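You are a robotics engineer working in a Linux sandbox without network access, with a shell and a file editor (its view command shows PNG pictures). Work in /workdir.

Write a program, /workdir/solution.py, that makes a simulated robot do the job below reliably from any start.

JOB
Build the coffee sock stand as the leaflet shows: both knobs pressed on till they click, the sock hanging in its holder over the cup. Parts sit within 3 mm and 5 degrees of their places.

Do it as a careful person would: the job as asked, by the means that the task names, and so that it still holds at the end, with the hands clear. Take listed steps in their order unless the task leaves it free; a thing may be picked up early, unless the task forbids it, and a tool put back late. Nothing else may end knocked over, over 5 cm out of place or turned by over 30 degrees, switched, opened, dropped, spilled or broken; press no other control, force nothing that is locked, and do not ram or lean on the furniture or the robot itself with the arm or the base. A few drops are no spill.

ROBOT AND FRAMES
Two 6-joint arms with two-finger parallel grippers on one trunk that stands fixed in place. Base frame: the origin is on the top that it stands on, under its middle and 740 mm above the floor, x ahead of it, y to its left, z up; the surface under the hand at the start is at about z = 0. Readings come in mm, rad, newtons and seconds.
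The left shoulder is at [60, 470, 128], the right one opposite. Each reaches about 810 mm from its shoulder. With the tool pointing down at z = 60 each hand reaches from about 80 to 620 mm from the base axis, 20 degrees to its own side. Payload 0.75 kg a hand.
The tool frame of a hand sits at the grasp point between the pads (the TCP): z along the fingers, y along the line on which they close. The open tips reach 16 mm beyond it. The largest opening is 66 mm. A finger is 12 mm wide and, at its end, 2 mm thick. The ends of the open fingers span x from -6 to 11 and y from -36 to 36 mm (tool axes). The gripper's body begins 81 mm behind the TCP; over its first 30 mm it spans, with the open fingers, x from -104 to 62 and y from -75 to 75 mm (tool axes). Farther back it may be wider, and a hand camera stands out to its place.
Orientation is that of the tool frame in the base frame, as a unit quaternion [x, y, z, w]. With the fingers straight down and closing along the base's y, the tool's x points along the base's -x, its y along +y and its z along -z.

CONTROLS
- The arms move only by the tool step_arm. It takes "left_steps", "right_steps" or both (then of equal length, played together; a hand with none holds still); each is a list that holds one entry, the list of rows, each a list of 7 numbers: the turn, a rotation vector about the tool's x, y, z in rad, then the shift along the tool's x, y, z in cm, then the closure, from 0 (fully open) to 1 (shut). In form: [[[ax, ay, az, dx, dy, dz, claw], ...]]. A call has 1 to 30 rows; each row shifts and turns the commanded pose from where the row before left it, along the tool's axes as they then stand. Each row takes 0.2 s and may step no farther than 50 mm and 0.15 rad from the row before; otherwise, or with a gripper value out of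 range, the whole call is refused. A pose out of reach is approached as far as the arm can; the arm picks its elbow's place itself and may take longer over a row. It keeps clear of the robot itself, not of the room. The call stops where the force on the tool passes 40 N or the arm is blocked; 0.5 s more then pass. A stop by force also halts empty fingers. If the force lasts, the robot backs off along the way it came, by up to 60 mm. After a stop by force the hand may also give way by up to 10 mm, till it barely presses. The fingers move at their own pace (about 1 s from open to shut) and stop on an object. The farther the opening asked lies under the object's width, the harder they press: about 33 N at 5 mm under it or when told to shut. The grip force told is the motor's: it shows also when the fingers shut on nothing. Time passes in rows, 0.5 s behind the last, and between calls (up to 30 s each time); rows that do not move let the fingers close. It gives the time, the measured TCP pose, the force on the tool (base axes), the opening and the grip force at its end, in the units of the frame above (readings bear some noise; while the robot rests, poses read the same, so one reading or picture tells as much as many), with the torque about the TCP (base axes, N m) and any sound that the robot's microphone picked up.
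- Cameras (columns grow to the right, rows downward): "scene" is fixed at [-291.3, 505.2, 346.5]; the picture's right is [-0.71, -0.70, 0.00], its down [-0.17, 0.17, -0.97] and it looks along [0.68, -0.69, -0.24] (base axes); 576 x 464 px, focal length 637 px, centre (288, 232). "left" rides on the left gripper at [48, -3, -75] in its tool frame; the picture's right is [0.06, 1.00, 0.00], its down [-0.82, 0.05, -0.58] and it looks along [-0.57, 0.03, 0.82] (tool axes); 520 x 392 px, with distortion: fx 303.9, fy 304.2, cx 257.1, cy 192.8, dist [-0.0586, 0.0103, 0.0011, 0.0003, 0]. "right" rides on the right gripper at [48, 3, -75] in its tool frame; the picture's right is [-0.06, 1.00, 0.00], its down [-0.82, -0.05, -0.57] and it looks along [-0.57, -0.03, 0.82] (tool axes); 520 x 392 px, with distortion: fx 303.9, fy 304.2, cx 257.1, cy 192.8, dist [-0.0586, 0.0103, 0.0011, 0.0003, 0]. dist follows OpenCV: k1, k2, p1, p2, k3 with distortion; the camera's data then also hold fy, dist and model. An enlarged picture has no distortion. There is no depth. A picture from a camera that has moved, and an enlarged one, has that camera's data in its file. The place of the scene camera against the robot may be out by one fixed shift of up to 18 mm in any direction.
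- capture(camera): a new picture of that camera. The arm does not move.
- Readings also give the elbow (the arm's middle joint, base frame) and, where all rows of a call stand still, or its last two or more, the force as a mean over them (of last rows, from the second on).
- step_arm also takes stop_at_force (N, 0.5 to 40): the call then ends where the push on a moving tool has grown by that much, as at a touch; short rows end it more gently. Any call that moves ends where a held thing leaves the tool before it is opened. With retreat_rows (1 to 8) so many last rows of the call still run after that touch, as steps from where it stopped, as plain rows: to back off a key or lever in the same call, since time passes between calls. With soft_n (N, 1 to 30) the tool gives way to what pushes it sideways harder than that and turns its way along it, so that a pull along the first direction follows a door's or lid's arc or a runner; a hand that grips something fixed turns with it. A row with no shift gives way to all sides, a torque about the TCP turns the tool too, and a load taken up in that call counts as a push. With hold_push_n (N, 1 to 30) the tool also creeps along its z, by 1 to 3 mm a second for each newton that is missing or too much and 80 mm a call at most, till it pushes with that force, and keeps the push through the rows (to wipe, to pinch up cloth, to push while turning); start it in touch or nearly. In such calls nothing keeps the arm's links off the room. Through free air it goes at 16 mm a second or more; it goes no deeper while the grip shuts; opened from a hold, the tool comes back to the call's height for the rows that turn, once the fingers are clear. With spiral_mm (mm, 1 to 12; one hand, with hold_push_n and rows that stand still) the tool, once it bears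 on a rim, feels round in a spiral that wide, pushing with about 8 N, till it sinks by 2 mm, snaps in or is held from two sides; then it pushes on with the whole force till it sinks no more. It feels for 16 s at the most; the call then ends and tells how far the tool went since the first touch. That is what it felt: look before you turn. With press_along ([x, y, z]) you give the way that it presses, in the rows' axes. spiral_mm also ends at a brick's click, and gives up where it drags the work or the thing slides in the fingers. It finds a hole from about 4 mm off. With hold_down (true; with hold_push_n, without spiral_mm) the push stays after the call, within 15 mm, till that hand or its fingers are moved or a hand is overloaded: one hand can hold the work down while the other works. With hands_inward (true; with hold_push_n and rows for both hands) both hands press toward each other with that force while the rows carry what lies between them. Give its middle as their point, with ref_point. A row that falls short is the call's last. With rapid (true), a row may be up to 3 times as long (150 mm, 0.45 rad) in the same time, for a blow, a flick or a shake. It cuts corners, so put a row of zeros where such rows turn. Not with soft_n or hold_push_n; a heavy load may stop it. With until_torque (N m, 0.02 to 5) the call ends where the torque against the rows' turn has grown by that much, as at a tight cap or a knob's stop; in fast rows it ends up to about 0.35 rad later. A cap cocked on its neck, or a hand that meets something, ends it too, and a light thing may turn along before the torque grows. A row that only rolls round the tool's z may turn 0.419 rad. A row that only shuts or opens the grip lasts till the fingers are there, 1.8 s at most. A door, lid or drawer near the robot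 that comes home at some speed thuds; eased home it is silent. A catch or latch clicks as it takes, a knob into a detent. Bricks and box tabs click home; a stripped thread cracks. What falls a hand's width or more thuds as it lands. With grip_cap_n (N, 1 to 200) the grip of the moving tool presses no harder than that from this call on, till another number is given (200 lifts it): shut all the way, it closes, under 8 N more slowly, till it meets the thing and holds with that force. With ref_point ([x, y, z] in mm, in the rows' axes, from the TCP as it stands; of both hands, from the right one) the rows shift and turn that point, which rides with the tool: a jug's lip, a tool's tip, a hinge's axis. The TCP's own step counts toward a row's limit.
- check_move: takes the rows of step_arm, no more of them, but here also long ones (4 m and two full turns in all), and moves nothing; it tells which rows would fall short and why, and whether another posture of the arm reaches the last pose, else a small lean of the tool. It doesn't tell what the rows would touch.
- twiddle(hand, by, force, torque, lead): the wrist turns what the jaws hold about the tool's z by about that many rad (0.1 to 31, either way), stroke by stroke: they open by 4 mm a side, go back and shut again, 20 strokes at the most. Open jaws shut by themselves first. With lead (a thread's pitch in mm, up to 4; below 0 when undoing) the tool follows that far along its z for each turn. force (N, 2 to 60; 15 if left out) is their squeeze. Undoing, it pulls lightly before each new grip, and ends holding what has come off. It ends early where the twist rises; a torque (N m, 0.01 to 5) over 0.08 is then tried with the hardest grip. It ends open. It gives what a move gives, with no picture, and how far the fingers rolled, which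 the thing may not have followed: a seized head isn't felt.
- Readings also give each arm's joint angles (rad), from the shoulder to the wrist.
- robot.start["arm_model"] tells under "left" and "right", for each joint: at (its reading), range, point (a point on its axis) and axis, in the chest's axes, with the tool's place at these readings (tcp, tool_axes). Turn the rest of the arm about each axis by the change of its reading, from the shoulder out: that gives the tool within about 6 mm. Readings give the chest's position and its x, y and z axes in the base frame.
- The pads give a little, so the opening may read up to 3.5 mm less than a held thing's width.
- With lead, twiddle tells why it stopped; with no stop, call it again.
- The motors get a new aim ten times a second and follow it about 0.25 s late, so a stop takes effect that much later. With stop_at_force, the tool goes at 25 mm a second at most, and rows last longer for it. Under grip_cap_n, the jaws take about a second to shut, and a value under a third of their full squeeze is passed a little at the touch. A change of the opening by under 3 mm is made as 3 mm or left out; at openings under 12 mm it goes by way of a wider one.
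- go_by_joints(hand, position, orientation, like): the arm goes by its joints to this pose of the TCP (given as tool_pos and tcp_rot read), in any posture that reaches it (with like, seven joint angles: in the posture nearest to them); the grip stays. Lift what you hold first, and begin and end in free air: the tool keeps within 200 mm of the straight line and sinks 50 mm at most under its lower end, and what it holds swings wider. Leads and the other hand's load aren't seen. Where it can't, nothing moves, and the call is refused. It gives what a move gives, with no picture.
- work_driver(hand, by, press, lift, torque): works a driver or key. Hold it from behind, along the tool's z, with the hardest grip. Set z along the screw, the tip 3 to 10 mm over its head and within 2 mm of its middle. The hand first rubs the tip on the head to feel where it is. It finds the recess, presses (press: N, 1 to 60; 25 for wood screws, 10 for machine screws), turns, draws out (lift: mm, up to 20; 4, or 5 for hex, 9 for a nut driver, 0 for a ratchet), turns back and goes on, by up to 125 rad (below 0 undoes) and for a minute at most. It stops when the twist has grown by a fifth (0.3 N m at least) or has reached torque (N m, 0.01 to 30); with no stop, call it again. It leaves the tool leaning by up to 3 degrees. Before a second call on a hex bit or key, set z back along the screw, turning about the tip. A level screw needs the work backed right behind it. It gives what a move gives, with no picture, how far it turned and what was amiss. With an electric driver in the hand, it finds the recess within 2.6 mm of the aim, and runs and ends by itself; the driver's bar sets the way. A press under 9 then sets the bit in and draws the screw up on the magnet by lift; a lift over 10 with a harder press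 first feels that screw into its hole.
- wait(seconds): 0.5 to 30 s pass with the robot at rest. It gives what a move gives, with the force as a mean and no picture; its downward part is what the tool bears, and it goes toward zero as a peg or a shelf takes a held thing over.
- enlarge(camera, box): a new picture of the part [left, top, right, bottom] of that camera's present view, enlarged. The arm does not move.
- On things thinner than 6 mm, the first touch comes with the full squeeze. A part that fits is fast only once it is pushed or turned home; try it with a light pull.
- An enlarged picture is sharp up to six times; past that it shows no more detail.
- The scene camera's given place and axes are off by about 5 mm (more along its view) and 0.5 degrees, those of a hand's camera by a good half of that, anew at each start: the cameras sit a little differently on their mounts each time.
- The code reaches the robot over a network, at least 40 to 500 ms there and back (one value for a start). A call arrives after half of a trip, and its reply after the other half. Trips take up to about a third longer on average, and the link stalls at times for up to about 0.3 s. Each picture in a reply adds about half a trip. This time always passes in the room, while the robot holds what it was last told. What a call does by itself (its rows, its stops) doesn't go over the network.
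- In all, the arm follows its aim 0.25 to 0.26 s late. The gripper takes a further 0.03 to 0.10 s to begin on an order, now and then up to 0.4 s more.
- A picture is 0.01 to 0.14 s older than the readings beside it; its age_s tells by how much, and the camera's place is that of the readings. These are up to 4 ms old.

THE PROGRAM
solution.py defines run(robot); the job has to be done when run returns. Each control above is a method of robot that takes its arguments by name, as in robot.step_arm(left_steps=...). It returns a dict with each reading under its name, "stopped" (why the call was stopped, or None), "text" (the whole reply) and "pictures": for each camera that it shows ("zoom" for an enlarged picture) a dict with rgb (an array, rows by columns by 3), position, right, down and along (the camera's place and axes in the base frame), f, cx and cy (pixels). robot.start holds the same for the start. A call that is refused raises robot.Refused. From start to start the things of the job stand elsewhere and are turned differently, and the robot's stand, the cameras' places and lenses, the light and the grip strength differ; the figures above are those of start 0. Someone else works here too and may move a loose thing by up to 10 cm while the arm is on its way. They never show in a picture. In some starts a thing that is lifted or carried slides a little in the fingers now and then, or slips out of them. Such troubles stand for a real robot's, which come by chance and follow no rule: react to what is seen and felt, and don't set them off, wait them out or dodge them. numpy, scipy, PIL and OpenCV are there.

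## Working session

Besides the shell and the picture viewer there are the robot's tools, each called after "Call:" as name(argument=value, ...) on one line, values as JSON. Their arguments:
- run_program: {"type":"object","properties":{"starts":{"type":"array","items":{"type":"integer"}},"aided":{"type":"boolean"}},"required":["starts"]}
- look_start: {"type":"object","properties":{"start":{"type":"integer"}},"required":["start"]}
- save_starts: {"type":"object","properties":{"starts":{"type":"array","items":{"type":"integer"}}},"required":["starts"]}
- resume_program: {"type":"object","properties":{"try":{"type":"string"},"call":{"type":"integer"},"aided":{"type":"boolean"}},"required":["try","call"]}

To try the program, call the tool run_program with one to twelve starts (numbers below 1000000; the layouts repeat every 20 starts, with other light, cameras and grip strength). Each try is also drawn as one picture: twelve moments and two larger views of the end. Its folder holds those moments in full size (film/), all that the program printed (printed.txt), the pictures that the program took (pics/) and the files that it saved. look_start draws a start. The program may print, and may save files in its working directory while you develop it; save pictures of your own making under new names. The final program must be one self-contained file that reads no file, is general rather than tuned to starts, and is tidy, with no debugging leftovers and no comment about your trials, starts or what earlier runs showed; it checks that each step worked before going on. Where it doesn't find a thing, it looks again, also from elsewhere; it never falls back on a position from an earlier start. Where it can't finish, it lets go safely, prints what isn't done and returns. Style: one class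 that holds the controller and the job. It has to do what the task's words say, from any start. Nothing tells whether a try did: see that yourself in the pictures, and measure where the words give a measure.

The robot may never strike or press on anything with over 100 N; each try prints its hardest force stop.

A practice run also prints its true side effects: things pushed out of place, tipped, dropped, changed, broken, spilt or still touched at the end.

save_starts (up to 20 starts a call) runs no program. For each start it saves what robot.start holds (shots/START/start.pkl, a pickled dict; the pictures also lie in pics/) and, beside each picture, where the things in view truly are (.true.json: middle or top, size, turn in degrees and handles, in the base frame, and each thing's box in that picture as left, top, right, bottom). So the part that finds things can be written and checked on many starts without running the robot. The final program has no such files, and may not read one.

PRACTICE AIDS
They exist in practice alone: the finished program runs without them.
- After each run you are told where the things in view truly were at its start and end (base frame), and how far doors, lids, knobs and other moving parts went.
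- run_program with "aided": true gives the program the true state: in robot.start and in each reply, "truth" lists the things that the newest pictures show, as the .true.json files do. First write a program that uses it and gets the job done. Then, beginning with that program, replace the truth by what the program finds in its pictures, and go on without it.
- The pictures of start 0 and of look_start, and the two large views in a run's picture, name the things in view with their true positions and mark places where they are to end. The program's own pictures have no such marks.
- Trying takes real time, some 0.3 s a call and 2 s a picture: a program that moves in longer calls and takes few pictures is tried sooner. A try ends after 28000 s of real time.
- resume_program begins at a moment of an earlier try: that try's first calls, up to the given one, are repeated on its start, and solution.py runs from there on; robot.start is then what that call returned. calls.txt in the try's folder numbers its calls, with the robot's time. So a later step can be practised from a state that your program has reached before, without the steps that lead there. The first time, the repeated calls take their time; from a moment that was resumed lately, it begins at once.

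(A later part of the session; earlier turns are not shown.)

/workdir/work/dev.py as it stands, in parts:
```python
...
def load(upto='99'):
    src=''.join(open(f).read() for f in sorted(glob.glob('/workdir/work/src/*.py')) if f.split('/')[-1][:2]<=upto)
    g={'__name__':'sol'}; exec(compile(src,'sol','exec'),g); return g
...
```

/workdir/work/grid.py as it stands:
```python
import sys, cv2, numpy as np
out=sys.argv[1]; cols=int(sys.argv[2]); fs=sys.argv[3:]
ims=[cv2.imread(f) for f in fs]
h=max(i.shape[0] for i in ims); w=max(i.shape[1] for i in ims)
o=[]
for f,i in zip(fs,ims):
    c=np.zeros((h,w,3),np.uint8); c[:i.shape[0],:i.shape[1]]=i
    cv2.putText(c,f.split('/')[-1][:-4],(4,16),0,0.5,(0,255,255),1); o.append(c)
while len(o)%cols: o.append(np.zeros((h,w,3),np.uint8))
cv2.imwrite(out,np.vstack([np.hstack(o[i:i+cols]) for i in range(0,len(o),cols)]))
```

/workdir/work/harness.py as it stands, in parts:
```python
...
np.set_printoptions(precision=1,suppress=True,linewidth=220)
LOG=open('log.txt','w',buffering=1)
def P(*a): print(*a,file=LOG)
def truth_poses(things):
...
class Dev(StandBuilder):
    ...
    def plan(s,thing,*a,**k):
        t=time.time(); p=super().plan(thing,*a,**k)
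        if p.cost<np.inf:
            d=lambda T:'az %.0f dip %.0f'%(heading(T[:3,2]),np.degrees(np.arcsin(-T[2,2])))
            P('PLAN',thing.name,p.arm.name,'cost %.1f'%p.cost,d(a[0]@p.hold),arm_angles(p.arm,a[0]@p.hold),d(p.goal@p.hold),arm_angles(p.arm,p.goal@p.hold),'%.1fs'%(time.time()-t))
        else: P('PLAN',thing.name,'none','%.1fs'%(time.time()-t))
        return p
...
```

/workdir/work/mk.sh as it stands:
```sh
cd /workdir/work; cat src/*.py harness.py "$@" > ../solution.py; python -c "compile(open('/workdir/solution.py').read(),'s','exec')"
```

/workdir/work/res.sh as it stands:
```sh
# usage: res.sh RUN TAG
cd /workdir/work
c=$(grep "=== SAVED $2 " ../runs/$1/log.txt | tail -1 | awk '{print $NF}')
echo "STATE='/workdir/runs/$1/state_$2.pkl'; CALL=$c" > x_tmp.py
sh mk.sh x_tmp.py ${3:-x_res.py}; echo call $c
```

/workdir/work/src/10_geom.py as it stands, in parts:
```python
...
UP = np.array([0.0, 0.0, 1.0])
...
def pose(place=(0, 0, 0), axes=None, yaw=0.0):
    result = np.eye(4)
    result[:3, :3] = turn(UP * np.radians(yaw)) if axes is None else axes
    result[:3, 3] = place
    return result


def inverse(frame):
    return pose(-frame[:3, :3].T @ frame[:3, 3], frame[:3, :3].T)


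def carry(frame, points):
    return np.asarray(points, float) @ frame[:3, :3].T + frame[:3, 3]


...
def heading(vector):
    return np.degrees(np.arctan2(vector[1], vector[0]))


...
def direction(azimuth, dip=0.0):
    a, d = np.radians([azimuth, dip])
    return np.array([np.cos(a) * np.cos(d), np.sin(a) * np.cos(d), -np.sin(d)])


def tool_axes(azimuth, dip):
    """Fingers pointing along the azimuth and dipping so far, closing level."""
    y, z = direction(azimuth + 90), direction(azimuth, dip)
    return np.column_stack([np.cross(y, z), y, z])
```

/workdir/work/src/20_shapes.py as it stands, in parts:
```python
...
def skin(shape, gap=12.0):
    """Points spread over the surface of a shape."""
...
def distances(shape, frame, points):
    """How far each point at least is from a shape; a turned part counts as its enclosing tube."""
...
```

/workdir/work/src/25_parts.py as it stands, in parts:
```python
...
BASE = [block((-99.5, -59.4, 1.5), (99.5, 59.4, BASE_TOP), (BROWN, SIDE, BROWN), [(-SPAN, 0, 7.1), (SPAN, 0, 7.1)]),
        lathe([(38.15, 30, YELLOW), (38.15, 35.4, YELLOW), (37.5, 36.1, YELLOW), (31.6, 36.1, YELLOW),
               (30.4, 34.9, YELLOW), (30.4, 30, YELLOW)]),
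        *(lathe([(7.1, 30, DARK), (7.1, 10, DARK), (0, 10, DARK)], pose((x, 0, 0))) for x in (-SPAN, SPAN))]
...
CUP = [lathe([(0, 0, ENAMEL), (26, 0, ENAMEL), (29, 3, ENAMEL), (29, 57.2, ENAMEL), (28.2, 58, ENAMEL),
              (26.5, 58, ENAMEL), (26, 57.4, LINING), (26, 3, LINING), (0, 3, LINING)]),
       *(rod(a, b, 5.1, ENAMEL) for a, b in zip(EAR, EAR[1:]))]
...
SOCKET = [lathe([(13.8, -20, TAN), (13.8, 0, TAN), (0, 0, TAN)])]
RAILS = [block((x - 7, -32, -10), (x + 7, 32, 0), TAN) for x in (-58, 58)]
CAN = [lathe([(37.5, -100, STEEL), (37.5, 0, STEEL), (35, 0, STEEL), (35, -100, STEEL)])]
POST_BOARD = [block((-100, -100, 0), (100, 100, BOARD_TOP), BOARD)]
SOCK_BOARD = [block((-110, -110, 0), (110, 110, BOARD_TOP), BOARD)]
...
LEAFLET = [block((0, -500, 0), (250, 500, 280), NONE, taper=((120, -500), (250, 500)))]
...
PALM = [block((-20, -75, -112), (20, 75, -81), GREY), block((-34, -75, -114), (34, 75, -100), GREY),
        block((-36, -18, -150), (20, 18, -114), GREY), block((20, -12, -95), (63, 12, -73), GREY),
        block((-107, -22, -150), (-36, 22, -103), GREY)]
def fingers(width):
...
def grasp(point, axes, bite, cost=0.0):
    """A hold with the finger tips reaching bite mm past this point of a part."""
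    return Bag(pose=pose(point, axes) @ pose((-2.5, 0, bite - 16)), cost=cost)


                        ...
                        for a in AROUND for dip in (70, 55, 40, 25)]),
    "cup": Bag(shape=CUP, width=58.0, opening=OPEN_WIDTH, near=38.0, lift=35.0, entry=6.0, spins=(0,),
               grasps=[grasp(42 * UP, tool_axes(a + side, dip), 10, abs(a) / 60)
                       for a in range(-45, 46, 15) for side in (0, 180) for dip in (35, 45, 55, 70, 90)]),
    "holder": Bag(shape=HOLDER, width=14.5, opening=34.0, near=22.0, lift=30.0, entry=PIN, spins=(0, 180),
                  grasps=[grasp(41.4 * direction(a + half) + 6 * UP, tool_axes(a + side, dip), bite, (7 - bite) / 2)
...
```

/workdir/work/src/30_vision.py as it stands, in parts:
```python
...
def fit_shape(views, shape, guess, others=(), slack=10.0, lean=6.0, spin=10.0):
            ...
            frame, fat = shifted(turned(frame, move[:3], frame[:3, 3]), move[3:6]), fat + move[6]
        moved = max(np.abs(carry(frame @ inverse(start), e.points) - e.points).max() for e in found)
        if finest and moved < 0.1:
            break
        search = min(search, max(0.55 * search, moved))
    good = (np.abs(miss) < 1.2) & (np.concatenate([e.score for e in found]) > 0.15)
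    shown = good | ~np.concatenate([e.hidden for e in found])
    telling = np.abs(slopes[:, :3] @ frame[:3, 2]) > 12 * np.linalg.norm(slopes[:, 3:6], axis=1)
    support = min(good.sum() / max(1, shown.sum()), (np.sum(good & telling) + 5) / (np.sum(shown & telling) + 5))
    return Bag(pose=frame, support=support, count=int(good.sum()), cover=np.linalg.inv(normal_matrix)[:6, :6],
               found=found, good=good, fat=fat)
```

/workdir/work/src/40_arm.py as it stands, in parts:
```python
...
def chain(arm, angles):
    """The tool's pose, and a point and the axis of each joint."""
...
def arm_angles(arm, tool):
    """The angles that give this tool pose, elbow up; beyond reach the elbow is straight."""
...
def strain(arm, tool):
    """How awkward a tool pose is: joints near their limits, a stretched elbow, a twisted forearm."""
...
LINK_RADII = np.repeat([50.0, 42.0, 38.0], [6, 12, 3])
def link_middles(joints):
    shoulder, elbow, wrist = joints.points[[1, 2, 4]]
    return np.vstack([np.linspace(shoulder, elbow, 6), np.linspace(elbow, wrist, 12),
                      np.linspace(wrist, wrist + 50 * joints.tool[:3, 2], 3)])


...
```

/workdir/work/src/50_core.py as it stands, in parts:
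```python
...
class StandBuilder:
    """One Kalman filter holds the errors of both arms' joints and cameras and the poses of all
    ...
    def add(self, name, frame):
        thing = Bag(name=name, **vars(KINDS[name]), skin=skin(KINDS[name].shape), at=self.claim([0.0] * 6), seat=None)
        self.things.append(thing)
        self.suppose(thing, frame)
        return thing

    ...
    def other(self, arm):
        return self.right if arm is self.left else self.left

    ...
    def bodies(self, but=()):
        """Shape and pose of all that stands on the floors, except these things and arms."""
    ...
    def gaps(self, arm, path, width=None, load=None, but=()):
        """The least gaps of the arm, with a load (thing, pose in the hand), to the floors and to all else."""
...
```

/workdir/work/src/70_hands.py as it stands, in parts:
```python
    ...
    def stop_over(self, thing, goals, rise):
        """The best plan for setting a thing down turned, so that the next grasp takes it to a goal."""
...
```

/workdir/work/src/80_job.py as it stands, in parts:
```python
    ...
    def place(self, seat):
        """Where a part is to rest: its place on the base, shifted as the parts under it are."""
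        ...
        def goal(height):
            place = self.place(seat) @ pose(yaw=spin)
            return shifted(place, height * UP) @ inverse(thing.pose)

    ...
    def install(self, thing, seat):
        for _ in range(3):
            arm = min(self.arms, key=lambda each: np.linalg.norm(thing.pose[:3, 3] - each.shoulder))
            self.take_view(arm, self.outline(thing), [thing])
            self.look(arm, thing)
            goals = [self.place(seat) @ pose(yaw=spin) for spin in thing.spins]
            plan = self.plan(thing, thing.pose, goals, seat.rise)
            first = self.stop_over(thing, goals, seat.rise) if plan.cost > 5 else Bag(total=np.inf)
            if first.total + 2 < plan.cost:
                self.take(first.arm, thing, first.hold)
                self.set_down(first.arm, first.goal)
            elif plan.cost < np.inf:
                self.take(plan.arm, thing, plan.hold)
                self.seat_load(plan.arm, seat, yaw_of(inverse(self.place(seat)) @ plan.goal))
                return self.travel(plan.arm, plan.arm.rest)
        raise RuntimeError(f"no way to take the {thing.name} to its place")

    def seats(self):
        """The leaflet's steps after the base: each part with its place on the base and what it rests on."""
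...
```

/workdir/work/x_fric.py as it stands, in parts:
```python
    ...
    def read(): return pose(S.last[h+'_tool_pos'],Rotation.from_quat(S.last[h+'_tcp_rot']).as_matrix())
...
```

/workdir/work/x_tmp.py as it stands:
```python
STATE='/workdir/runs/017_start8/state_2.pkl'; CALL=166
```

```bash
cd /workdir/runs/018_start8; grep -v '^  #' log.txt | grep -v 'PLAN cup none' | cut -c1-180 | head -40; python ../../work/grid.py ../../work/g.png 3 m190_r_cup.jpg m200_r_cup.jpg m204_r_cup.jpg m209_r_holder.jpg m212_r_holder.jpg m214_r_holder.jpg
```

```text
=== SAVED 2 call 166
#168 L cup ok s0.90 n316 sl12 su1 [ 0.3 -0.1  0.1] [ 0.2  0.5 -1.5] -> (266.9 150.0 9.8) y105.2 t0.1 T(262 168 39 105 0)
#170 L cup ok s0.91 n359 sl4 su1 [-0.1 -0.1 -0. ] [ 0.6 -0.9  0.1] -> (267.0 149.7 9.8) y105.2 t0.1 T(262 168 39 105 0)
#172 L cup ok s0.91 n357 sl4 su0 [-0.  -0.1 -0.1] [ 0.3 -0.3  0.2] -> (267.1 149.7 9.8) y105.2 t0.1 T(262 168 39 105 0)
PLAN cup left cost 7.5 az 57 dip 90 [-1.  -1.2  1.7  0.   1.  -0.2] az 161 dip 90 [-1.3 -0.7  0.8 -0.   1.4  2.2] 0.2s
PLAN cup left cost 7.5 az 57 dip 90 [-1.  -1.2  1.7  0.   1.  -0.2] az 161 dip 90 [-1.3 -0.7  0.8 -0.   1.4  2.2] 0.2s
PLAN cup left cost 0.0 az 57 dip 90 [-1.  -1.2  1.7  0.   1.   0.3] az 57 dip 90 [-1.  -1.2  1.7  0.   1.   0.3] 0.0s
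PLAN cup left cost 7.6 az 87 dip 90 [-1.  -1.2  1.7  0.   1.  -0.7] az 161 dip 90 [-1.3 -0.7  0.8 -0.   1.4  2.2] 0.2s
PLAN cup left cost 7.6 az 117 dip 90 [-1.  -1.2  1.7  0.   1.  -1.2] az 161 dip 90 [-1.3 -0.7  0.8 -0.   1.4  2.2] 0.3s
PLAN cup left cost 7.7 az 147 dip 90 [-1.  -1.2  1.7 -0.   1.  -1.8] az 161 dip 90 [-1.3 -0.7  0.8 -0.   1.4  2.2] 0.4s
PLAN cup left cost 7.8 az 177 dip 90 [-1.  -1.2  1.7 -0.   1.  -2.3] az 161 dip 90 [-1.3 -0.7  0.8 -0.   1.4  2.2] 0.4s
PLAN cup left cost 8.5 az -153 dip 90 [-1.  -1.2  1.8 -0.   1.  -2.8] az 161 dip 90 [-1.3 -0.7  0.8 -0.   1.4  2.2] 0.4s
PLAN cup left cost 7.8 az -93 dip 90 [-1.  -1.2  1.8 -0.   1.   2.4] az 161 dip 90 [-1.3 -0.7  0.8 -0.   1.4  2.2] 0.3s
PLAN cup left cost 7.7 az -63 dip 90 [-1.  -1.2  1.8 -0.   1.   1.9] az 161 dip 90 [-1.3 -0.7  0.8 -0.   1.4  2.2] 0.3s
PLAN cup left cost 7.6 az -33 dip 90 [-1.  -1.2  1.7  0.   1.   1.3] az 161 dip 90 [-1.3 -0.7  0.8 -0.   1.4  2.2] 0.4s
PLAN cup left cost 7.6 az -3 dip 90 [-1.  -1.2  1.7  0.   1.   0.8] az 161 dip 90 [-1.3 -0.7  0.8 -0.   1.4  2.2] 0.3s
PLAN cup left cost 7.5 az 27 dip 90 [-1.  -1.2  1.7  0.   1.   0.3] az 161 dip 90 [-1.3 -0.7  0.8 -0.   1.4  2.2] 0.3s
PLAN cup left cost 0.0 az 57 dip 90 [-1.  -1.2  1.7  0.   1.   0.3] az 27 dip 90 [-1.  -1.2  1.7  0.   1.   0.8] 0.0s
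PLAN cup left cost 7.7 az 57 dip 90 [-0.9 -1.1  1.6  0.   1.1 -0.2] az 161 dip 90 [-1.3 -0.7  0.8 -0.   1.4  2.2] 0.2s
PLAN cup left cost 7.8 az -93 dip 90 [-0.9 -1.2  1.7 -0.   1.   2.5] az 161 dip 90 [-1.3 -0.7  0.8 -0.   1.4  2.2] 0.3s
PLAN cup left cost 7.7 az 27 dip 90 [-1.  -1.1  1.6  0.   1.1  0.4] az 161 dip 90 [-1.3 -0.7  0.8 -0.   1.4  2.2] 0.3s
PLAN cup left cost 7.5 az 57 dip 90 [-1.  -1.2  1.8  0.   1.  -0.2] az 161 dip 90 [-1.3 -0.7  0.8 -0.   1.4  2.2] 0.3s
PLAN cup left cost 0.0 az 57 dip 90 [-1.  -1.2  1.7  0.   1.   0.3] az 57 dip 90 [-1.  -1.2  1.8  0.   1.   0.3] 0.0s
PLAN cup left cost 7.6 az 87 dip 90 [-0.9 -1.2  1.8  0.   1.  -0.7] az 161 dip 90 [-1.3 -0.7  0.8 -0.   1.4  2.2] 0.2s
PLAN cup left cost 7.6 az 117 dip 90 [-0.9 -1.2  1.8  0.   1.  -1.2] az 161 dip 90 [-1.3 -0.7  0.8 -0.   1.4  2.2] 0.3s
PLAN cup left cost 7.7 az 147 dip 90 [-0.9 -1.2  1.8 -0.   1.  -1.7] az 161 dip 90 [-1.3 -0.7  0.8 -0.   1.4  2.2] 0.4s
PLAN cup left cost 7.8 az 177 dip 90 [-0.9 -1.3  1.8 -0.   1.  -2.2] az 161 dip 90 [-1.3 -0.7  0.8 -0.   1.4  2.2] 0.4s
PLAN cup left cost 8.2 az -153 dip 90 [-0.9 -1.3  1.9 -0.   1.  -2.8] az 161 dip 90 [-1.3 -0.7  0.8 -0.   1.4  2.2] 0.4s
PLAN cup left cost 7.8 az -93 dip 90 [-1.  -1.3  1.9 -0.   1.   2.4] az 161 dip 90 [-1.3 -0.7  0.8 -0.   1.4  2.2] 0.3s
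PLAN cup left cost 7.7 az -63 dip 90 [-1.  -1.3  1.9 -0.   1.   1.9] az 161 dip 90 [-1.3 -0.7  0.8 -0.   1.4  2.2] 0.3s
PLAN cup left cost 7.6 az -33 dip 90 [-1.  -1.3  1.8  0.   1.   1.4] az 161 dip 90 [-1.3 -0.7  0.8 -0.   1.4  2.2] 0.4s
PLAN cup left cost 7.6 az -3 dip 90 [-1.  -1.2  1.8  0.   1.   0.9] az 161 dip 90 [-1.3 -0.7  0.8 -0.   1.4  2.2] 0.4s
PLAN cup left cost 7.5 az 57 dip 90 [-1.1 -1.2  1.7  0.   1.  -0.3] az 161 dip 90 [-1.3 -0.7  0.8 -0.   1.4  2.2] 0.3s
PLAN cup left cost 0.0 az 57 dip 90 [-1.  -1.2  1.7  0.   1.   0.3] az 57 dip 90 [-1.1 -1.2  1.7  0.   1.   0.2] 0.0s
PLAN cup left cost 7.6 az 87 dip 90 [-1.1 -1.2  1.7  0.   1.  -0.8] az 161 dip 90 [-1.3 -0.7  0.8 -0.   1.4  2.2] 0.2s
PLAN cup left cost 7.6 az 117 dip 90 [-1.  -1.2  1.8  0.   1.  -1.3] az 161 dip 90 [-1.3 -0.7  0.8 -0.   1.4  2.2] 0.3s
PLAN cup left cost 7.7 az 147 dip 90 [-1.  -1.2  1.8 -0.   1.  -1.8] az 161 dip 90 [-1.3 -0.7  0.8 -0.   1.4  2.2] 0.4s
PLAN cup left cost 7.8 az 177 dip 90 [-1.  -1.2  1.8 -0.   1.  -2.3] az 161 dip 90 [-1.3 -0.7  0.8 -0.   1.4  2.2] 0.4s
PLAN cup left cost 9.3 az -153 dip 90 [-1.  -1.2  1.8 -0.   1.  -2.9] az 161 dip 90 [-1.3 -0.7  0.8 -0.   1.4  2.2] 0.4s
PLAN cup left cost 9.1 az -123 dip 90 [-1.1 -1.3  1.8 -0.   1.   2.9] az 161 dip 90 [-1.3 -0.7  0.8 -0.   1.4  2.2] 0.4s
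```

View /workdir/work/g.png

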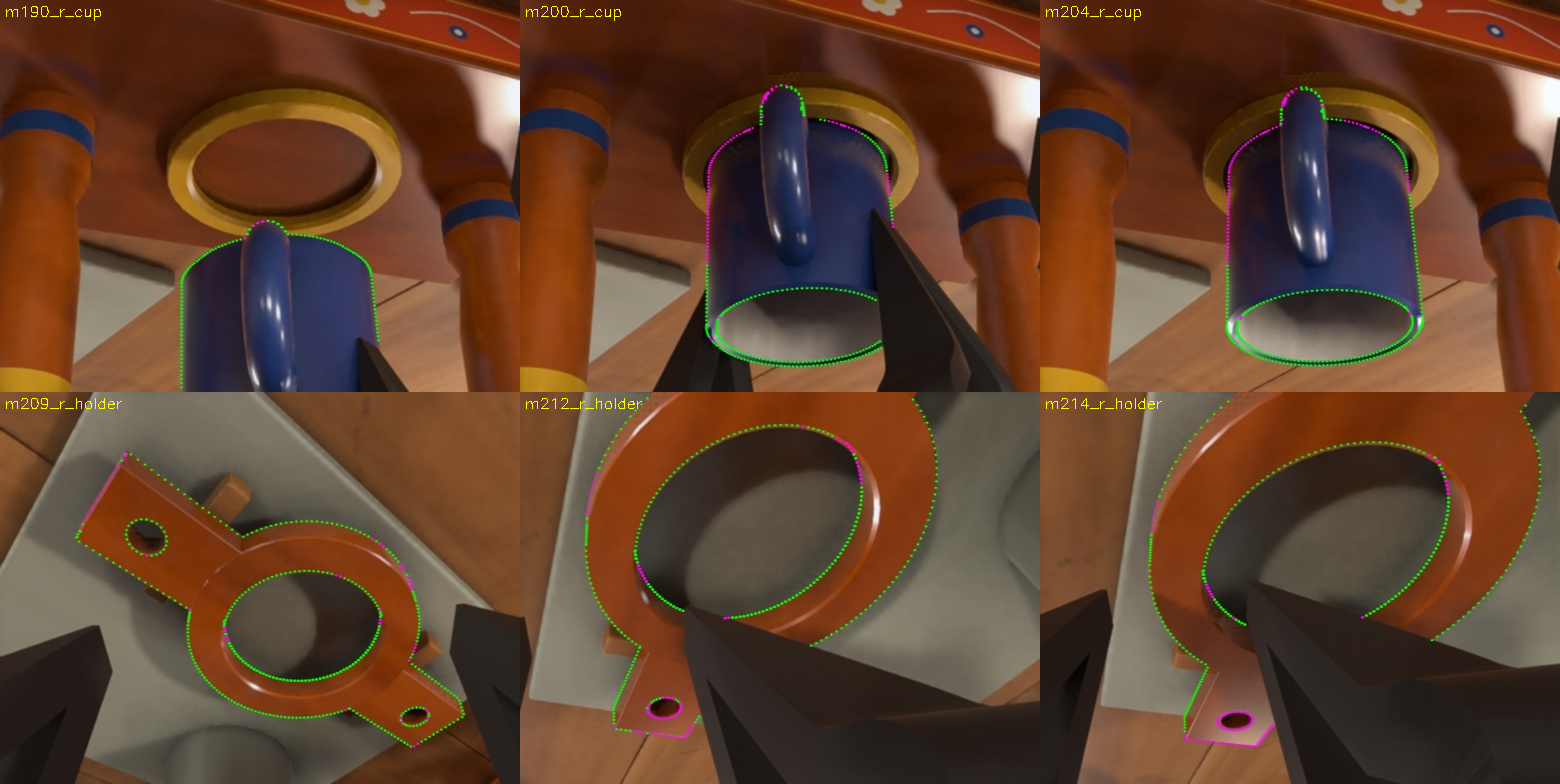

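```bash
cd /workdir/runs/018_start8; grep -v '^  #' log.txt | grep -v 'PLAN cup' | cut -c1-180 | sed -n '5,32p'; cd /workdir/work; cat > sim.py <<'E'
from dev import *
exec(open('harness.py').read().replace("LOG=open('log.txt','w',buffering=1)","LOG=sys.stdout"))
class Fake:
    def __init__(s,n): s.start=pickle.load(open(f'/workdir/shots/{n}/start.pkl','rb'))
def truth(n):
    th={}
    for f in sorted(glob.glob(f'/workdir/shots/{n}/pics/*.true.json')):
        d=json.load(open(f)); d=d if isinstance(d,list) else d.get('things',d)
        for t in d: th[(t['name'],tuple(t['centre']))]=t
    return truth_poses(list(th.values()))
def world(n,x=235,yaw=19,dy=0):
    s=StandBuilder(Fake(n)); T=truth(n)
    gy=(T['sboard'][1,3]+110+T['pboard'][1,3]-100)/2+dy
    s.base=s.add('base',pose((x,gy,0),yaw=yaw)); s.posts=[s.add('post',p) for p in sorted(T['posts'],key=lambda p:p[1,3])]; s.knobs=[s.add('knob',p) for p in T['knobs']]
    s.cup=s.add('cup',T['cup']); s.holder=s.add('holder',T['holder']); s.sock=s.add('sock',T['sock'])
    s.floors+=[(POST_BOARD,T['pboard']),(SOCK_BOARD,T['sboard'])]
    far=max(carry(f,skin(sh))[:,0].max() for sh,f in [*s.floors[1:],(BASE,T['base'])])
    s.fixtures+=[(CAN,T['sboard']@pose((-45,60,110))),(RAILS,T['holder']),(LEAFLET,pose((far+15,0,0)))]+[(SOCKET,p) for p in T['posts']]
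    for a in s.arms: a.read=arm_angles(a,a.rest)
    return s
def show(s,t,p):
    if p.cost==np.inf: return 'none'
    d=lambda T:'az%4.0f dip%3.0f'%(heading(T[:3,2]),np.degrees(np.arcsin(-T[2,2])))
    g=[min(s.gaps(p.arm,[arm_angles(p.arm,f@p.hold)],t.opening,but=[t,s.other(p.arm)])[1:]) for f in (t.pose,p.goal)]
    return '%s %4.1f hold%s %s > %s gaps %3.0f %3.0f q%s'%(p.arm.name[0],p.cost,p.hold[:3,3].round().astype(int),d(t.pose@p.hold),d(p.goal@p.hold),*g,arm_angles(p.arm,p.goal@p.hold).round(1))
E
cat > t13.py <<'E'
from sim import *
body=[grasp(42 * UP, tool_axes(a + side, dip), 10, abs(a) / 90) for a in range(-60, 61, 15) for side in (0, 180) for dip in (45, 55, 70,80, 90,105)]
rim=[grasp(27.5*direction(a)+54*UP, tool_axes(a+side,dip), 10) for a in range(30,331,15) for side in (-90,90) for dip in (55,70,80,90,105)]
for n in (0,2,8,11,13,16,17):
    s=world(n); st=s.seats()
    for t,seat in st[:2]: t.pose=s.place(seat); t.seat=seat
    t,seat=st[2]
    for name,g,op in (('body',body,66),('rim',rim,26)):
        t.grasps=g; t.opening=op
        print(n,name,show(s,t,s.plan(t,t.pose,[s.place(seat)],seat.rise)))
E
python t13.py
```

```text
#175 L cup ok s0.59 n240 sl7 su14 [ 0.8 -0.7  2.2] [-0.3  1.4  0. ] -> (266.9 150.0 9.8) y105.5 t0.1 T(262 168 39 105 0)
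#177 L cup ok s0.80 n240 sl4 su4 [ 0.1  0.2 -0.9] [-0.   0.4  0.5] -> (266.9 149.9 9.9) y105.4 t0.1 T(262 168 39 105 0)
#185 L cup ok s0.75 n200 sl8 su0 [-0.1  0.3  0.2] [-0.5  0.1  0.1] -> (267.2 149.9 45.4) y105.5 t0.2 T(263 168 75 106 0)
#188 L cup ok s0.56 n194 sl3 su1 [-0.2 -0.2 -0.6] [ 0.2 -0.2  0.1] -> (227.7 -37.8 69.5) y-49.9 t0.8 T(240 -52 99 -49 1)
#190 R base ok s0.62 n308 sl9 su5 [0.  0.6 1.1] [-2.7  1.1 -1.2] -> (227.3 -38.2 -0.7) y15.9 t0.1 T(226 -41 18 16 0)
#190 R cup ok s0.86 n120 sl7 su5 [-0.  -0.6  0. ] [ 1.6  3.7 -0.5] -> (230.1 -35.9 70.1) y-49.8 t1.2 T(240 -52 99 -49 1)
#192 L base ok s0.96 n156 sl5 su1 [-0.1 -0.3  0. ] [ 0.9 -1.1  0.7] -> (227.1 -39.0 -0.4) y16.0 t0.2 T(226 -41 18 16 0)
#192 L cup ok s0.65 n236 sl2 su0 [0.1 0.2 0. ] [-0.3  0.1 -0.1] -> (227.7 -40.6 44.6) y-48.8 t0.2 T(239 -57 74 -48 0)
#193 R cup ok s0.82 n206 sl3 su2 [-0.5  0.4  0.1] [-1.   0.7 -0.6] -> (227.6 -40.7 44.6) y-48.8 t0.4 T(239 -57 74 -48 0)
MISFIT cup {'beside': 1.8, 'over': 15.1, 'lean': 0.4, 'spin': 0.2} [ 0.6 -1.8 15.1]
#199 R cup ok s0.65 n234 sl5 su3 [-0.1 -0.5  0.6] [0.7 0.5 0.5] -> (227.0 -37.4 30.4) y-48.2 t1.0 T(239 -54 59 -48 1)
MISFIT cup {'beside': 1.6, 'over': 0.8, 'lean': 1.0, 'spin': 0.8} [-0.   1.6  0.8]
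MISFIT cup {'beside': 1.6, 'over': 0.8, 'lean': 1.0, 'spin': 0.8} [-0.   1.6  0.8]
#200 R cup ok s0.63 n229 sl3 su1 [-0.  -0.1  0.2] [-0.1  0.2 -0.2] -> (227.1 -37.4 30.4) y-48.1 t1.0 T(239 -54 59 -48 1)
#204 R base ok s0.62 n163 sl3 su1 [-0.1 -0.1  0.1] [-0.4  0.4 -0.6] -> (227.1 -39.0 -0.4) y16.0 t0.2 T(226 -41 18 16 0)
#204 R cup ok s0.60 n293 sl7 su1 [0.1 0.  1. ] [-0.2  1.9  0.4] -> (227.1 -37.9 30.1) y-47.9 t0.1 T(239 -54 59 -48 0)
MISFIT cup {'beside': 1.6, 'over': 0.6, 'lean': 0.1, 'spin': 1.0} [0.  1.6 0.6]
=== SAVED 3 call 207
#209 R holder ok s0.88 n419 sl13 su1 [-0.4 -0.4 -0.1] [ 0.2  0.4 -0.1] -> (243.6 -288.0 20.0) y-90.2 t0.2 T(244 -289 26 -90 0)
PLAN holder right cost 0.3 az -72 dip 75 [ 1.  -1.5  2.2 -0.2  1.   2.4] az 34 dip 75 [ 1.2 -1.2  1.3 -0.1  1.3  0.6] 0.3s
#212 R holder ok s0.60 n321 sl8 su2 [-0.1  0.1 -0.4] [1.1 1.1 0.5] -> (244.2 -287.5 20.0) y-90.5 t0.2 T(244 -289 26 -90 0)
#214 R holder FAIL s0.42 n278 sl4 su-1 [0. 0. 0.] [0. 0. 0.] -> (244.2 -287.5 20.0) y-90.5 t0.2 T(244 -289 26 -90 0)
#214 R holder FAIL s0.42 n277 sl19 su-1 [0. 0. 0.] [0. 0. 0.] -> (244.2 -287.5 20.0) y-90.5 t0.2 T(244 -289 26 -90 0)
Traceback (most recent call last):
  File "solution.py", line 1386, in run
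    s.save(i); s.install(t,seat)
               ~~~~~~~~~^^^^^^^^
  File "solution.py", line 1275, in install
0 body none
0 rim l  4.8 hold[-20 -18  60] az-140 dip 55 > az -91 dip 55 gaps  40   2 q[-1.3 -0.9  1.2 -0.3  0.6  0.5]
2 body none
2 rim l  8.4 hold[-20 -18  60] az  58 dip 55 > az -91 dip 55 gaps  10   2 q[-1.2 -1.2  1.7 -0.5  0.5  0.8]
8 body none
8 rim l  5.8 hold[ 6 27 60] az  90 dip 55 > az -61 dip 55 gaps  31   2 q[-1.2 -1.   1.5  0.2  0.5 -0.3]
11 body none
11 rim l  4.8 hold[-20 -18  60] az-133 dip 55 > az -91 dip 55 gaps  42   2 q[-1.3 -0.8  1.2 -0.3  0.7  0.5]
13 body none
13 rim l  5.4 hold[-20 -18  60] az-136 dip 55 > az -91 dip 55 gaps  34   2 q[-1.1 -1.2  1.8 -0.6  0.5  0.9]
16 body none
16 rim l  4.9 hold[-20 -18  60] az-135 dip 55 > az -91 dip 55 gaps  30   2 q[-1.2 -1.   1.5 -0.4  0.6  0.7]
17 body none
17 rim l  5.2 hold[-20 -18  60] az  31 dip 55 > az -91 dip 55 gaps  11   2 q[-1.2 -1.   1.5 -0.4  0.6  0.6]
```

```bash
cd /workdir/work; cat >> sim.py <<'E'
def nearest(s,arm,tool,width,but):
    j=chain(arm,arm_angles(arm,tool)); pts=skin(PALM+fingers(width)); m=np.concatenate([np.clip(0.1*(5-pts[:,2]),0,8),LINK_RADII])
    P_=np.vstack([carry(j.tool,pts),link_middles(j)]); best=(1e9,)
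    for shape,f in s.bodies([arm,*but]):
        d=distances(shape,f,P_)-m; i=d.argmin()
        if d[i]<best[0]: best=(round(d[i],1),f[:3,3].round(),carry(inverse(tool),P_[i]).round())
    return best
E
cat > t14.py <<'E'
from sim import *
s=world(8); st=s.seats()
for t,seat in st[:2]: t.pose=s.place(seat); t.seat=seat
t,seat=st[2]; G=s.place(seat)
for dip in (45,55,70,90):
    for a in (-45,-30,-15):
        T=G@grasp(42*UP,tool_axes(a,dip),10).pose
        print('body',dip,a,nearest(s,s.left,T,66,[t]),round(strain(s.left,T),1),arm_angles(s.left,T))
    for a in (45,60,75,-105,-120,-135):
        T=G@grasp(27.5*direction(a)+54*UP,tool_axes(a+(-90 if a>0 else 90),dip),10).pose
        print('rim ',dip,a,nearest(s,s.left,T,26,[t]),round(strain(s.left,T),1))
E
python t14.py
```

```text
body 45 -45 (np.float64(-11.3), array([306., -20.,  30.]), array([-28.,  62., -60.])) 2.0 [-1.1 -1.   1.6 -0.9  0.4  1.2]
body 45 -30 (np.float64(-1.6), array([306., -20.,  30.]), array([-28.,  62., -50.])) inf [-1.2 -1.   1.7 -0.4  0.2  0.5]
body 45 -15 (np.float64(-5.8), array([164., -69.,  30.]), array([-28., -62., -50.])) inf [-1.3 -1.   1.6  0.7  0.3 -0.9]
rim  45 45 (np.float64(-18.7), array([306., -20.,  30.]), array([-28.,  42., -60.])) 1.1
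rim  45 60 (np.float64(-6.1), array([306., -20.,  30.]), array([-28.,  42., -50.])) inf
rim  45 75 (np.float64(9.7), array([306., -20.,  30.]), array([-18.,  33., -28.])) inf
rim  45 -105 (np.float64(-12.1), array([164., -69.,  30.]), array([-28., -42., -50.])) inf
rim  45 -120 (np.float64(5.0), array([164., -69.,  30.]), array([-18., -33., -28.])) inf
rim  45 -135 (np.float64(9.2), array([306., -20.,  30.]), array([-20.,  75., -81.])) 2.3
body 55 -45 (np.float64(-14.3), array([306., -20.,  30.]), array([ -34.,   75., -100.])) 0.2 [-1.2 -1.   1.5 -0.5  0.6  0.8]
body 55 -30 (np.float64(-6.0), array([306., -20.,  30.]), array([-28.,  62., -50.])) 0.6 [-1.2 -1.   1.5 -0.1  0.5  0.2]
body 55 -15 (np.float64(-7.9), array([164., -69.,  30.]), array([-28., -62., -60.])) 0.5 [-1.3 -1.   1.5  0.3  0.5 -0.4]
rim  55 45 (np.float64(-20.0), array([306., -20.,  30.]), array([-28.,  42., -81.])) 0.2
rim  55 60 (np.float64(-13.5), array([306., -20.,  30.]), array([-28.,  42., -50.])) 0.3
rim  55 75 (np.float64(1.9), array([306., -20.,  30.]), array([-28.,  42., -50.])) 0.3
rim  55 -105 (np.float64(-15.4), array([164., -69.,  30.]), array([-28., -42., -60.])) 0.2
rim  55 -120 (np.float64(-4.1), array([164., -69.,  30.]), array([-28., -42., -50.])) 0.4
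rim  55 -135 (np.float64(2.4), array([306., -20.,  30.]), array([ -34.,   75., -100.])) 0.2
body 70 -45 (np.float64(-16.7), array([306., -20.,  30.]), array([ -11.,   75., -107.])) 0.0 [-1.2 -0.9  1.2 -0.2  0.9  0.5]
body 70 -30 (np.float64(-19.1), array([306., -20.,  30.]), array([-20.,  75., -81.])) 0.0 [-1.2 -0.9  1.2 -0.   0.9  0.1]
body 70 -15 (np.float64(-20.0), array([164., -69.,  30.]), array([ -23.,  -75., -100.])) 0.0 [-1.3 -0.9  1.2  0.1  0.9 -0.2]
rim  70 45 (np.float64(-18.8), array([306., -20.,  30.]), array([  6.,  42., -60.])) 0.1
rim  70 60 (np.float64(-16.1), array([306., -20.,  30.]), array([-20.,  52., -81.])) 0.0
rim  70 75 (np.float64(-13.1), array([306., -20.,  30.]), array([-28.,  42., -50.])) 0.0
rim  70 -105 (np.float64(-16.6), array([164., -69.,  30.]), array([-17., -42., -81.])) 0.0
rim  70 -120 (np.float64(-14.5), array([164., -69.,  30.]), array([-28., -42., -60.])) 0.0
rim  70 -135 (np.float64(-2.5), array([164., -69.,  30.]), array([-28., -42., -50.])) 0.0
body 90 -45 (np.float64(-16.7), array([164., -69.,  30.]), array([ -23.,  -75., -114.])) 0.9 [-1.2 -0.6  0.7 -0.   1.5  0.3]
body 90 -30 (np.float64(-20.2), array([306., -20.,  30.]), array([  10.,   75., -112.])) 0.9 [-1.2 -0.6  0.7 -0.   1.5  0.1]
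body 90 -15 (np.float64(-19.9), array([306., -20.,  30.]), array([ -10.,   75., -112.])) 0.9 [-1.2 -0.6  0.7  0.   1.5 -0.2]
rim  90 45 (np.float64(-20.2), array([306., -20.,  30.]), array([ 28.,  42., -81.])) 1.4
rim  90 60 (np.float64(-16.4), array([306., -20.,  30.]), array([ 10.,  52., -81.])) 1.1
rim  90 75 (np.float64(-15.6), array([306., -20.,  30.]), array([-10.,  52., -81.])) 0.9
rim  90 -105 (np.float64(-16.7), array([164., -69.,  30.]), array([ 17., -42., -81.])) 1.2
rim  90 -120 (np.float64(-15.8), array([164., -69.,  30.]), array([ -6., -42., -81.])) 1.0
rim  90 -135 (np.float64(-18.6), array([164., -69.,  30.]), array([ -23.,  -40., -100.])) 0.7
```

```bash
cd /workdir/work; cat > t14.py <<'E'
from sim import *
s=world(8); st=s.seats()
for t,seat in st[:2]: t.pose=s.place(seat); t.seat=seat
t,seat=st[2]; G=s.place(seat)
R=[]
for dip in (35,40,45,50,55,60,70,80,90,100):
  for side in (0,180):
    for a in range(-65,66,5):
        for h,bite in ((42,10),(50,5)):
            T=G@grasp(h*UP,tool_axes(a+side,dip),bite).pose
            if strain(s.left,T)<9: R.append(('body',dip,a+side,h,nearest(s,s.left,T,66,[t]),round(strain(s.left,T),1)))
    for a in range(25,336,5):
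        T=G@grasp(27.5*direction(a)+54*UP,tool_axes(a+side-90,dip),8).pose
        if strain(s.left,T)<9: R.append(('rim',dip,a,side-90,nearest(s,s.left,T,20,[t]),round(strain(s.left,T),1)))
for k in ('body','rim'):
    for r in sorted([r for r in R if r[0]==k],key=lambda r:-r[4][0]+2*r[5])[:12]: print(*r[:4],float(r[4][0]),r[4][2],r[5])
E
python t14.py
```

```text
body 90 25 42 0.1 [ -34.   52. -114.] 0.9
body 90 25 50 0.1 [ -34.   52. -114.] 1.0
body 90 205 42 0.1 [ -34.   52. -114.] 1.0
body 90 30 42 -0.2 [ -60.   22. -126.] 0.9
body 90 205 50 0.1 [ -34.   52. -114.] 1.1
body 90 30 50 -0.2 [ -60.   22. -115.] 1.0
body 90 210 42 -0.2 [ -60.   22. -126.] 1.0
body 90 210 50 -0.2 [ -60.   22. -115.] 1.1
body 50 -25 50 1.8 [-28. -62. -50.] 2.2
body 55 -25 50 -2.3 [-28.  62. -50.] 0.4
body 60 -25 50 -5.1 [-28.  62. -50.] 0.0
body 55 -25 42 -3.9 [-28.  62. -50.] 0.7
rim 35 85 -90 20.1 [-20. -75. -81.] 4.1
rim 35 225 90 20.1 [-20.  75. -81.] 4.2
rim 35 90 -90 13.7 [-20. -75. -81.] 2.6
rim 35 220 90 13.7 [-20.  75. -81.] 2.7
rim 40 85 -90 15.1 [-20. -75. -81.] 3.5
rim 40 225 90 15.1 [-20.  75. -81.] 3.6
rim 50 80 -90 10.2 [-107.   22. -103.] 1.4
rim 50 230 90 10.2 [-107.  -22. -103.] 1.4
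rim 55 80 -90 6.8 [ -34.  -75. -100.] 0.2
rim 55 230 90 6.8 [ -34.   75. -100.] 0.3
rim 45 85 -90 10.2 [-20. -75. -81.] 2.2
rim 45 225 90 10.2 [-20.  75. -81.] 2.3
```

```bash
cd /workdir/work; python - <<'E'
p='/workdir/work/src/25_parts.py'; s=open(p).read()
a=s.index('    "cup": Bag('); b=s.index('    "holder": Bag(')
s=s[:a]+'''    "cup": Bag(shape=CUP, width=3.0, opening=20.0, near=20.0, lift=35.0, entry=6.0, spins=(0,),
               grasps=[grasp(27.5 * direction(a) + 52 * UP, tool_axes(a + side, dip), 8)
                       for a in range(30, 331, 10) for side in (-90, 90) for dip in (48, 55, 70, 90)]),
'''+s[b:]
open(p,'w').write(s)
p='/workdir/work/src/30_vision.py'; s=open(p).read()
s=s.replace('''    support = min(good.sum() / max(1, shown.sum()), (np.sum(good & telling) + 5) / (np.sum(shown & telling) + 5))
''','''    support = good.sum() / max(1, shown.sum())
    if spin > 10:
        support = min(support, (np.sum(good & telling) + 5) / (np.sum(shown & telling) + 5))
''')
open(p,'w').write(s)
s=open('harness.py').read()
s=s.replace('''        t=time.time(); p=super().plan(thing,*a,**k)
        if p.cost''','''        t=time.time(); p=super().plan(thing,*a,**k)
        if traceback.extract_stack()[-2].name=='stop_over': return p
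        if p.cost''')
open('harness.py','w').write(s)
E
cat > t13.py <<'E'
from sim import *
for n in range(20):
    s=world(n); st=s.seats()
    for i,(t,seat) in enumerate(st):
        goals=[s.place(seat)@pose(yaw=a) for a in t.spins]
        p=s.plan(t,t.pose,goals,seat.rise)
        if p.cost>3 or n==0: print(n,t.name,show(s,t,p))
        if p.cost>5 and t.name=='cup':
            t0=time.time(); f=s.stop_over(t,goals,seat.rise); print('    via',round(f.total,1),show(s,t,f) if f.total<np.inf else '',round(time.time()-t0))
        t.pose=s.place(seat); t.seat=seat
E
python t13.py
```

```text
0 post l  0.6 hold[  0  -2 172] az   0 dip 55 > az -71 dip 55 gaps  16  97 q[-1.1 -0.9  1.  -0.1  0.9  0.1]
0 post l  0.5 hold[ -1  -1 172] az -45 dip 55 > az -86 dip 55 gaps 116  31 q[-1.4 -0.9  0.9 -0.1  0.9  0.2]
0 cup l  1.9 hold[ 1 28 60] az-105 dip 48 > az -56 dip 48 gaps  29  12 q[-1.3 -0.9  1.4  0.5  0.5 -0.7]
0 holder r  0.2 hold[ 15 -39  15] az -68 dip 90 > az  37 dip 90 gaps  21  35 q[ 1.  -1.3  1.2 -0.   1.6  0.4]
0 knob l  4.7 hold[ 6 -3 20] az  60 dip 45 > az -71 dip 45 gaps  23   3 q[-1.1 -1.1  1.1 -0.1  0.7  0.2]
0 knob l  4.8 hold[ 6 -2 20] az  75 dip 45 > az -86 dip 45 gaps  17   3 q[-1.4 -1.   1.1 -0.1  0.8  0.2]
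0 sock r  0.6 hold[65 -2 18] az -15 dip 74 > az  25 dip 74 gaps  20  14 q[ 1.1 -1.4  1.4 -0.2  1.3 -1.3]
1 knob l  4.1 hold[ 3 -2 22] az  60 dip 60 > az -56 dip 60 gaps  17   4 q[-1.1 -1.1  1.   0.1  1.1 -0.2]
1 knob l  4.1 hold[ 0  4 22] az 180 dip 60 > az -86 dip 60 gaps  21   4 q[-1.4 -1.1  1.  -0.1  1.1  0.2]
2 cup none
    via 3.0 l  0.0 hold[-23  16  60] az -27 dip 90 > az -57 dip 90 gaps  44  40 q[-0.9 -1.2  1.7 -0.   1.1  0.1] 19
2 knob l  3.8 hold[ 3 -2 22] az  60 dip 60 > az -56 dip 60 gaps  17   4 q[-1.1 -1.2  1.3  0.1  1.  -0.1]
2 knob l  3.8 hold[ 4  0 22] az  90 dip 60 > az -71 dip 60 gaps  14   4 q[-1.4 -1.2  1.3  0.1  1.  -0.2]
3 knob l  4.3 hold[-4  1 22] az-110 dip 60 > az -71 dip 60 gaps  17   4 q[-1.1 -1.   1.  -0.1  1.1  0.2]
3 knob l  4.2 hold[-4  1 22] az-174 dip 60 > az -86 dip 60 gaps  24   4 q[-1.4 -1.   1.  -0.1  1.1  0.2]
4 knob l  4.2 hold[ 3 -3 22] az  45 dip 60 > az -71 dip 60 gaps  17   4 q[-1.1 -1.1  1.  -0.1  1.1  0.2]
4 knob l  4.1 hold[-3 -3 22] az 179 dip 60 > az -86 dip 60 gaps  17   4 q[-1.4 -1.   1.  -0.1  1.1  0.2]
5 knob l  4.2 hold[ 3 -3 22] az  45 dip 60 > az -71 dip 60 gaps  14   4 q[-1.1 -1.1  1.  -0.1  1.1  0.2]
5 knob l  4.1 hold[ 3 -2 22] az-171 dip 60 > az -86 dip 60 gaps  21   4 q[-1.4 -1.   1.  -0.1  1.1  0.2]
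6 knob l  4.2 hold[-2 -3 22] az 173 dip 60 > az -71 dip 60 gaps  18   4 q[-1.1 -1.   1.  -0.1  1.1  0.2]
6 knob l  4.3 hold[ 2 -3 22] az  14 dip 60 > az -86 dip 60 gaps  21   4 q[-1.4 -1.   1.  -0.1  1.1  0.2]
7 knob l  4.1 hold[-1  4 22] az-165 dip 60 > az -71 dip 60 gaps  18   4 q[-1.1 -1.1  1.  -0.1  1.1  0.2]
7 knob l  4.2 hold[-1 -4 22] az  -0 dip 60 > az -86 dip 60 gaps  25   4 q[-1.4 -1.1  1.  -0.1  1.1  0.2]
8 cup l  4.0 hold[ 2 28 60] az  95 dip 55 > az -56 dip 55 gaps  21   7 q[-1.3 -1.   1.5  0.3  0.5 -0.5]
8 knob l  4.1 hold[ 0  4 22] az 180 dip 60 > az -56 dip 60 gaps  15   4 q[-1.1 -1.1  1.   0.1  1.1 -0.2]
8 knob l  4.1 hold[ 4 -1 22] az  75 dip 60 > az -86 dip 60 gaps  18   4 q[-1.4 -1.1  1.  -0.1  1.1  0.2]
9 knob l  4.1 hold[-3 -3 22] az  41 dip 60 > az -71 dip 60 gaps  32   4 q[-1.1 -1.   1.  -0.1  1.1  0.2]
9 knob l  4.2 hold[-4  1 22] az  90 dip 60 > az -86 dip 60 gaps  32   4 q[-1.4 -1.   1.  -0.1  1.1  0.2]
10 knob l  3.9 hold[ 3 -2 22] az  73 dip 60 > az -56 dip 60 gaps  25   4 q[-1.1 -1.2  1.2  0.1  1.1 -0.2]
10 knob l  3.9 hold[ 4  0 22] az  90 dip 60 > az -86 dip 60 gaps  14   4 q[-1.3 -1.2  1.2 -0.1  1.1  0.2]
11 knob l  4.8 hold[ 6 -3 20] az  61 dip 45 > az -71 dip 45 gaps  32   3 q[-1.1 -1.   1.1 -0.1  0.8  0.2]
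11 knob l  4.9 hold[-6 -2 20] az  47 dip 45 > az -86 dip 45 gaps  20   3 q[-1.4 -1.   1.  -0.1  0.8  0.2]
12 knob l  4.2 hold[-4  0 22] az  83 dip 60 > az -71 dip 60 gaps  41   4 q[-1.1 -1.   1.  -0.1  1.1  0.2]
12 knob l  4.2 hold[-2 -3 22] az   2 dip 60 > az -86 dip 60 gaps  16   4 q[-1.4 -1.   1.  -0.1  1.1  0.2]
13 cup l  3.3 hold[-20 -19  60] az-131 dip 55 > az -86 dip 55 gaps  33   7 q[-1.2 -1.3  1.8 -0.5  0.4  0.7]
13 knob l  3.4 hold[ 0  1 22] az -31 dip 75 > az -56 dip 75 gaps  23   5 q[-1.  -1.2  1.1  0.   1.4 -0.1]
13 knob l  3.4 hold[-1  0 22] az -31 dip 75 > az -71 dip 75 gaps  20   5 q[-1.4 -1.2  1.1  0.   1.4 -0.1]
14 knob l  4.7 hold[ 6 -2 20] az  71 dip 45 > az -71 dip 45 gaps  15   3 q[-1.1 -1.   1.1 -0.1  0.7  0.2]
14 knob l  4.8 hold[ 6 -2 20] az  71 dip 45 > az -86 dip 45 gaps  17   3 q[-1.4 -1.   1.1 -0.1  0.8  0.2]
15 knob l  3.9 hold[ 3 -2 22] az  60 dip 60 > az -56 dip 60 gaps  17   4 q[-1.1 -1.2  1.2  0.1  1.  -0.1]
15 knob l  3.8 hold[ 4  0 22] az  90 dip 60 > az -71 dip 60 gaps  14   4 q[-1.4 -1.2  1.2  0.1  1.  -0.2]
16 knob l  4.1 hold[ 4 -1 22] az  75 dip 60 > az -71 dip 60 gaps  27   4 q[-1.1 -1.1  1.  -0.1  1.1  0.2]
16 knob l  4.2 hold[ 0  4 22] az  31 dip 60 > az -86 dip 60 gaps  17   4 q[-1.4 -1.1  1.  -0.1  1.1  0.2]
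17 cup l  5.3 hold[-20 -19  60] az  36 dip 55 > az -86 dip 55 gaps   5   7 q[-1.2 -1.   1.5 -0.3  0.5  0.5]
    via 2.5 l  0.0 hold[-25  12  60] az -44 dip 90 > az -74 dip 90 gaps  31  21 q[-1.  -1.1  1.6 -0.   1.1  0.2] 16
17 knob l  4.2 hold[ 3 -2 22] az  52 dip 60 > az -71 dip 60 gaps  16   4 q[-1.1 -1.1  1.  -0.1  1.1  0.2]
17 knob l  4.1 hold[ 4  0 22] az  82 dip 60 > az -86 dip 60 gaps  15   4 q[-1.4 -1.   1.  -0.1  1.1  0.2]
18 knob l  3.8 hold[ 3 -2 22] az-175 dip 60 > az -56 dip 60 gaps  26   4 q[-1.1 -1.2  1.2  0.1  1.  -0.1]
18 knob l  3.8 hold[-4  0 22] az  47 dip 60 > az -71 dip 60 gaps  24   4 q[-1.4 -1.2  1.2  0.1  1.  -0.2]
19 knob l  3.9 hold[ 3 -2 22] az  60 dip 60 > az -56 dip 60 gaps  17   4 q[-1.1 -1.2  1.2  0.1  1.1 -0.1]
19 knob l  3.8 hold[ 4 -1 22] az  75 dip 60 > az -71 dip 60 gaps  18   4 q[-1.4 -1.2  1.2  0.1  1.1 -0.2]
```

```bash
cd /workdir/work; sed -i 's/if plan.cost > 5 else Bag/if plan.cost > 7 else Bag/' src/80_job.py; sh res.sh 017_start8 2
cat > lg.sh <<'E'
# usage: lg.sh RUN [from-pattern]  -> condensed log
d=$(ls -d /workdir/runs/$1* | tail -1); grep -v '^  #' $d/log.txt | sed -E 's/ su-1 \[0\. 0\. 0\.\] \[0\. 0\. 0\.\]//; s/'"'"'//g' | cut -c1-${W:-165}
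E
```

```text
call 166
```

Call:
resume_program(try="017_start8", call=166, aided=true)

```text
start 8: the program ran to its end; ended at 452 s after 148 calls; force stops 1, the hardest at 40 N; side effects: drip knob0 is still touched; drip top is still touched; picture: runs/019_start8/film.png
truly, at the start (base frame, mm): sock stand base middle [278.0, -46.0, 18.0], turned 58.0 degrees; turned post middle [350.0, 245.0, 121.0], turned -90.0 degrees; turned post middle [350.0, 170.0, 121.0], turned -90.0 degrees; sock holder middle [244.0, -289.0, 26.0], turned -90.0 degrees; coffee sock middle [359.0, -278.0, 71.0], turned -90.0 degrees; little enamel cup middle [262.0, 168.0, 39.0], turned 105.0 degrees; post knob middle [225.0, 255.0, 24.0], turned -90.0 degrees; post knob middle [283.0, 255.0, 24.0], turned -90.0 degrees; post board middle [290.0, 190.0, 15.0], turned -90.0 degrees; sock board middle [299.0, -289.0, 55.0], turned -90.0 degrees; sock stand leaflet middle [630.0, -11.0, 133.0], turned -91.0 degrees
truly, at the end (base frame, mm): sock stand base middle [226.0, -41.0, 18.0], turned 16.0 degrees; turned post middle [154.0, -61.0, 121.0], turned -135.0 degrees; turned post middle [297.0, -17.0, 121.0], turned -149.0 degrees; sock holder middle [224.0, -37.0, 211.0], turned 18.0 degrees; coffee sock middle [359.0, -278.0, 71.0], turned -90.0 degrees; little enamel cup middle [237.0, -55.0, 59.0], turned -49.0 degrees; post knob middle [295.0, -14.0, 231.0], turned 32.0 degrees; post knob middle [283.0, 255.0, 24.0], turned -90.0 degrees; post board middle [290.0, 190.0, 15.0], turned -90.0 degrees; sock board middle [299.0, -289.0, 55.0], turned -90.0 degrees; sock stand leaflet middle [630.0, -11.0, 133.0], turned -91.0 degrees
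send
    try: super().send(arm,aims,**o)
         ~~~~~~~~~~~~^^^^^^^^^^^^^^
  File "solution.py", line 957, in send
    raise RuntimeError(f"the {arm.name} arm was stopped: {self.reply['stopped']}")
RuntimeError: the left arm was stopped: stopped in row 2 (left hand): the force on the tool passed its limit at 40 N (the readings are from after the stop); the commanded pose is now the measured one
```

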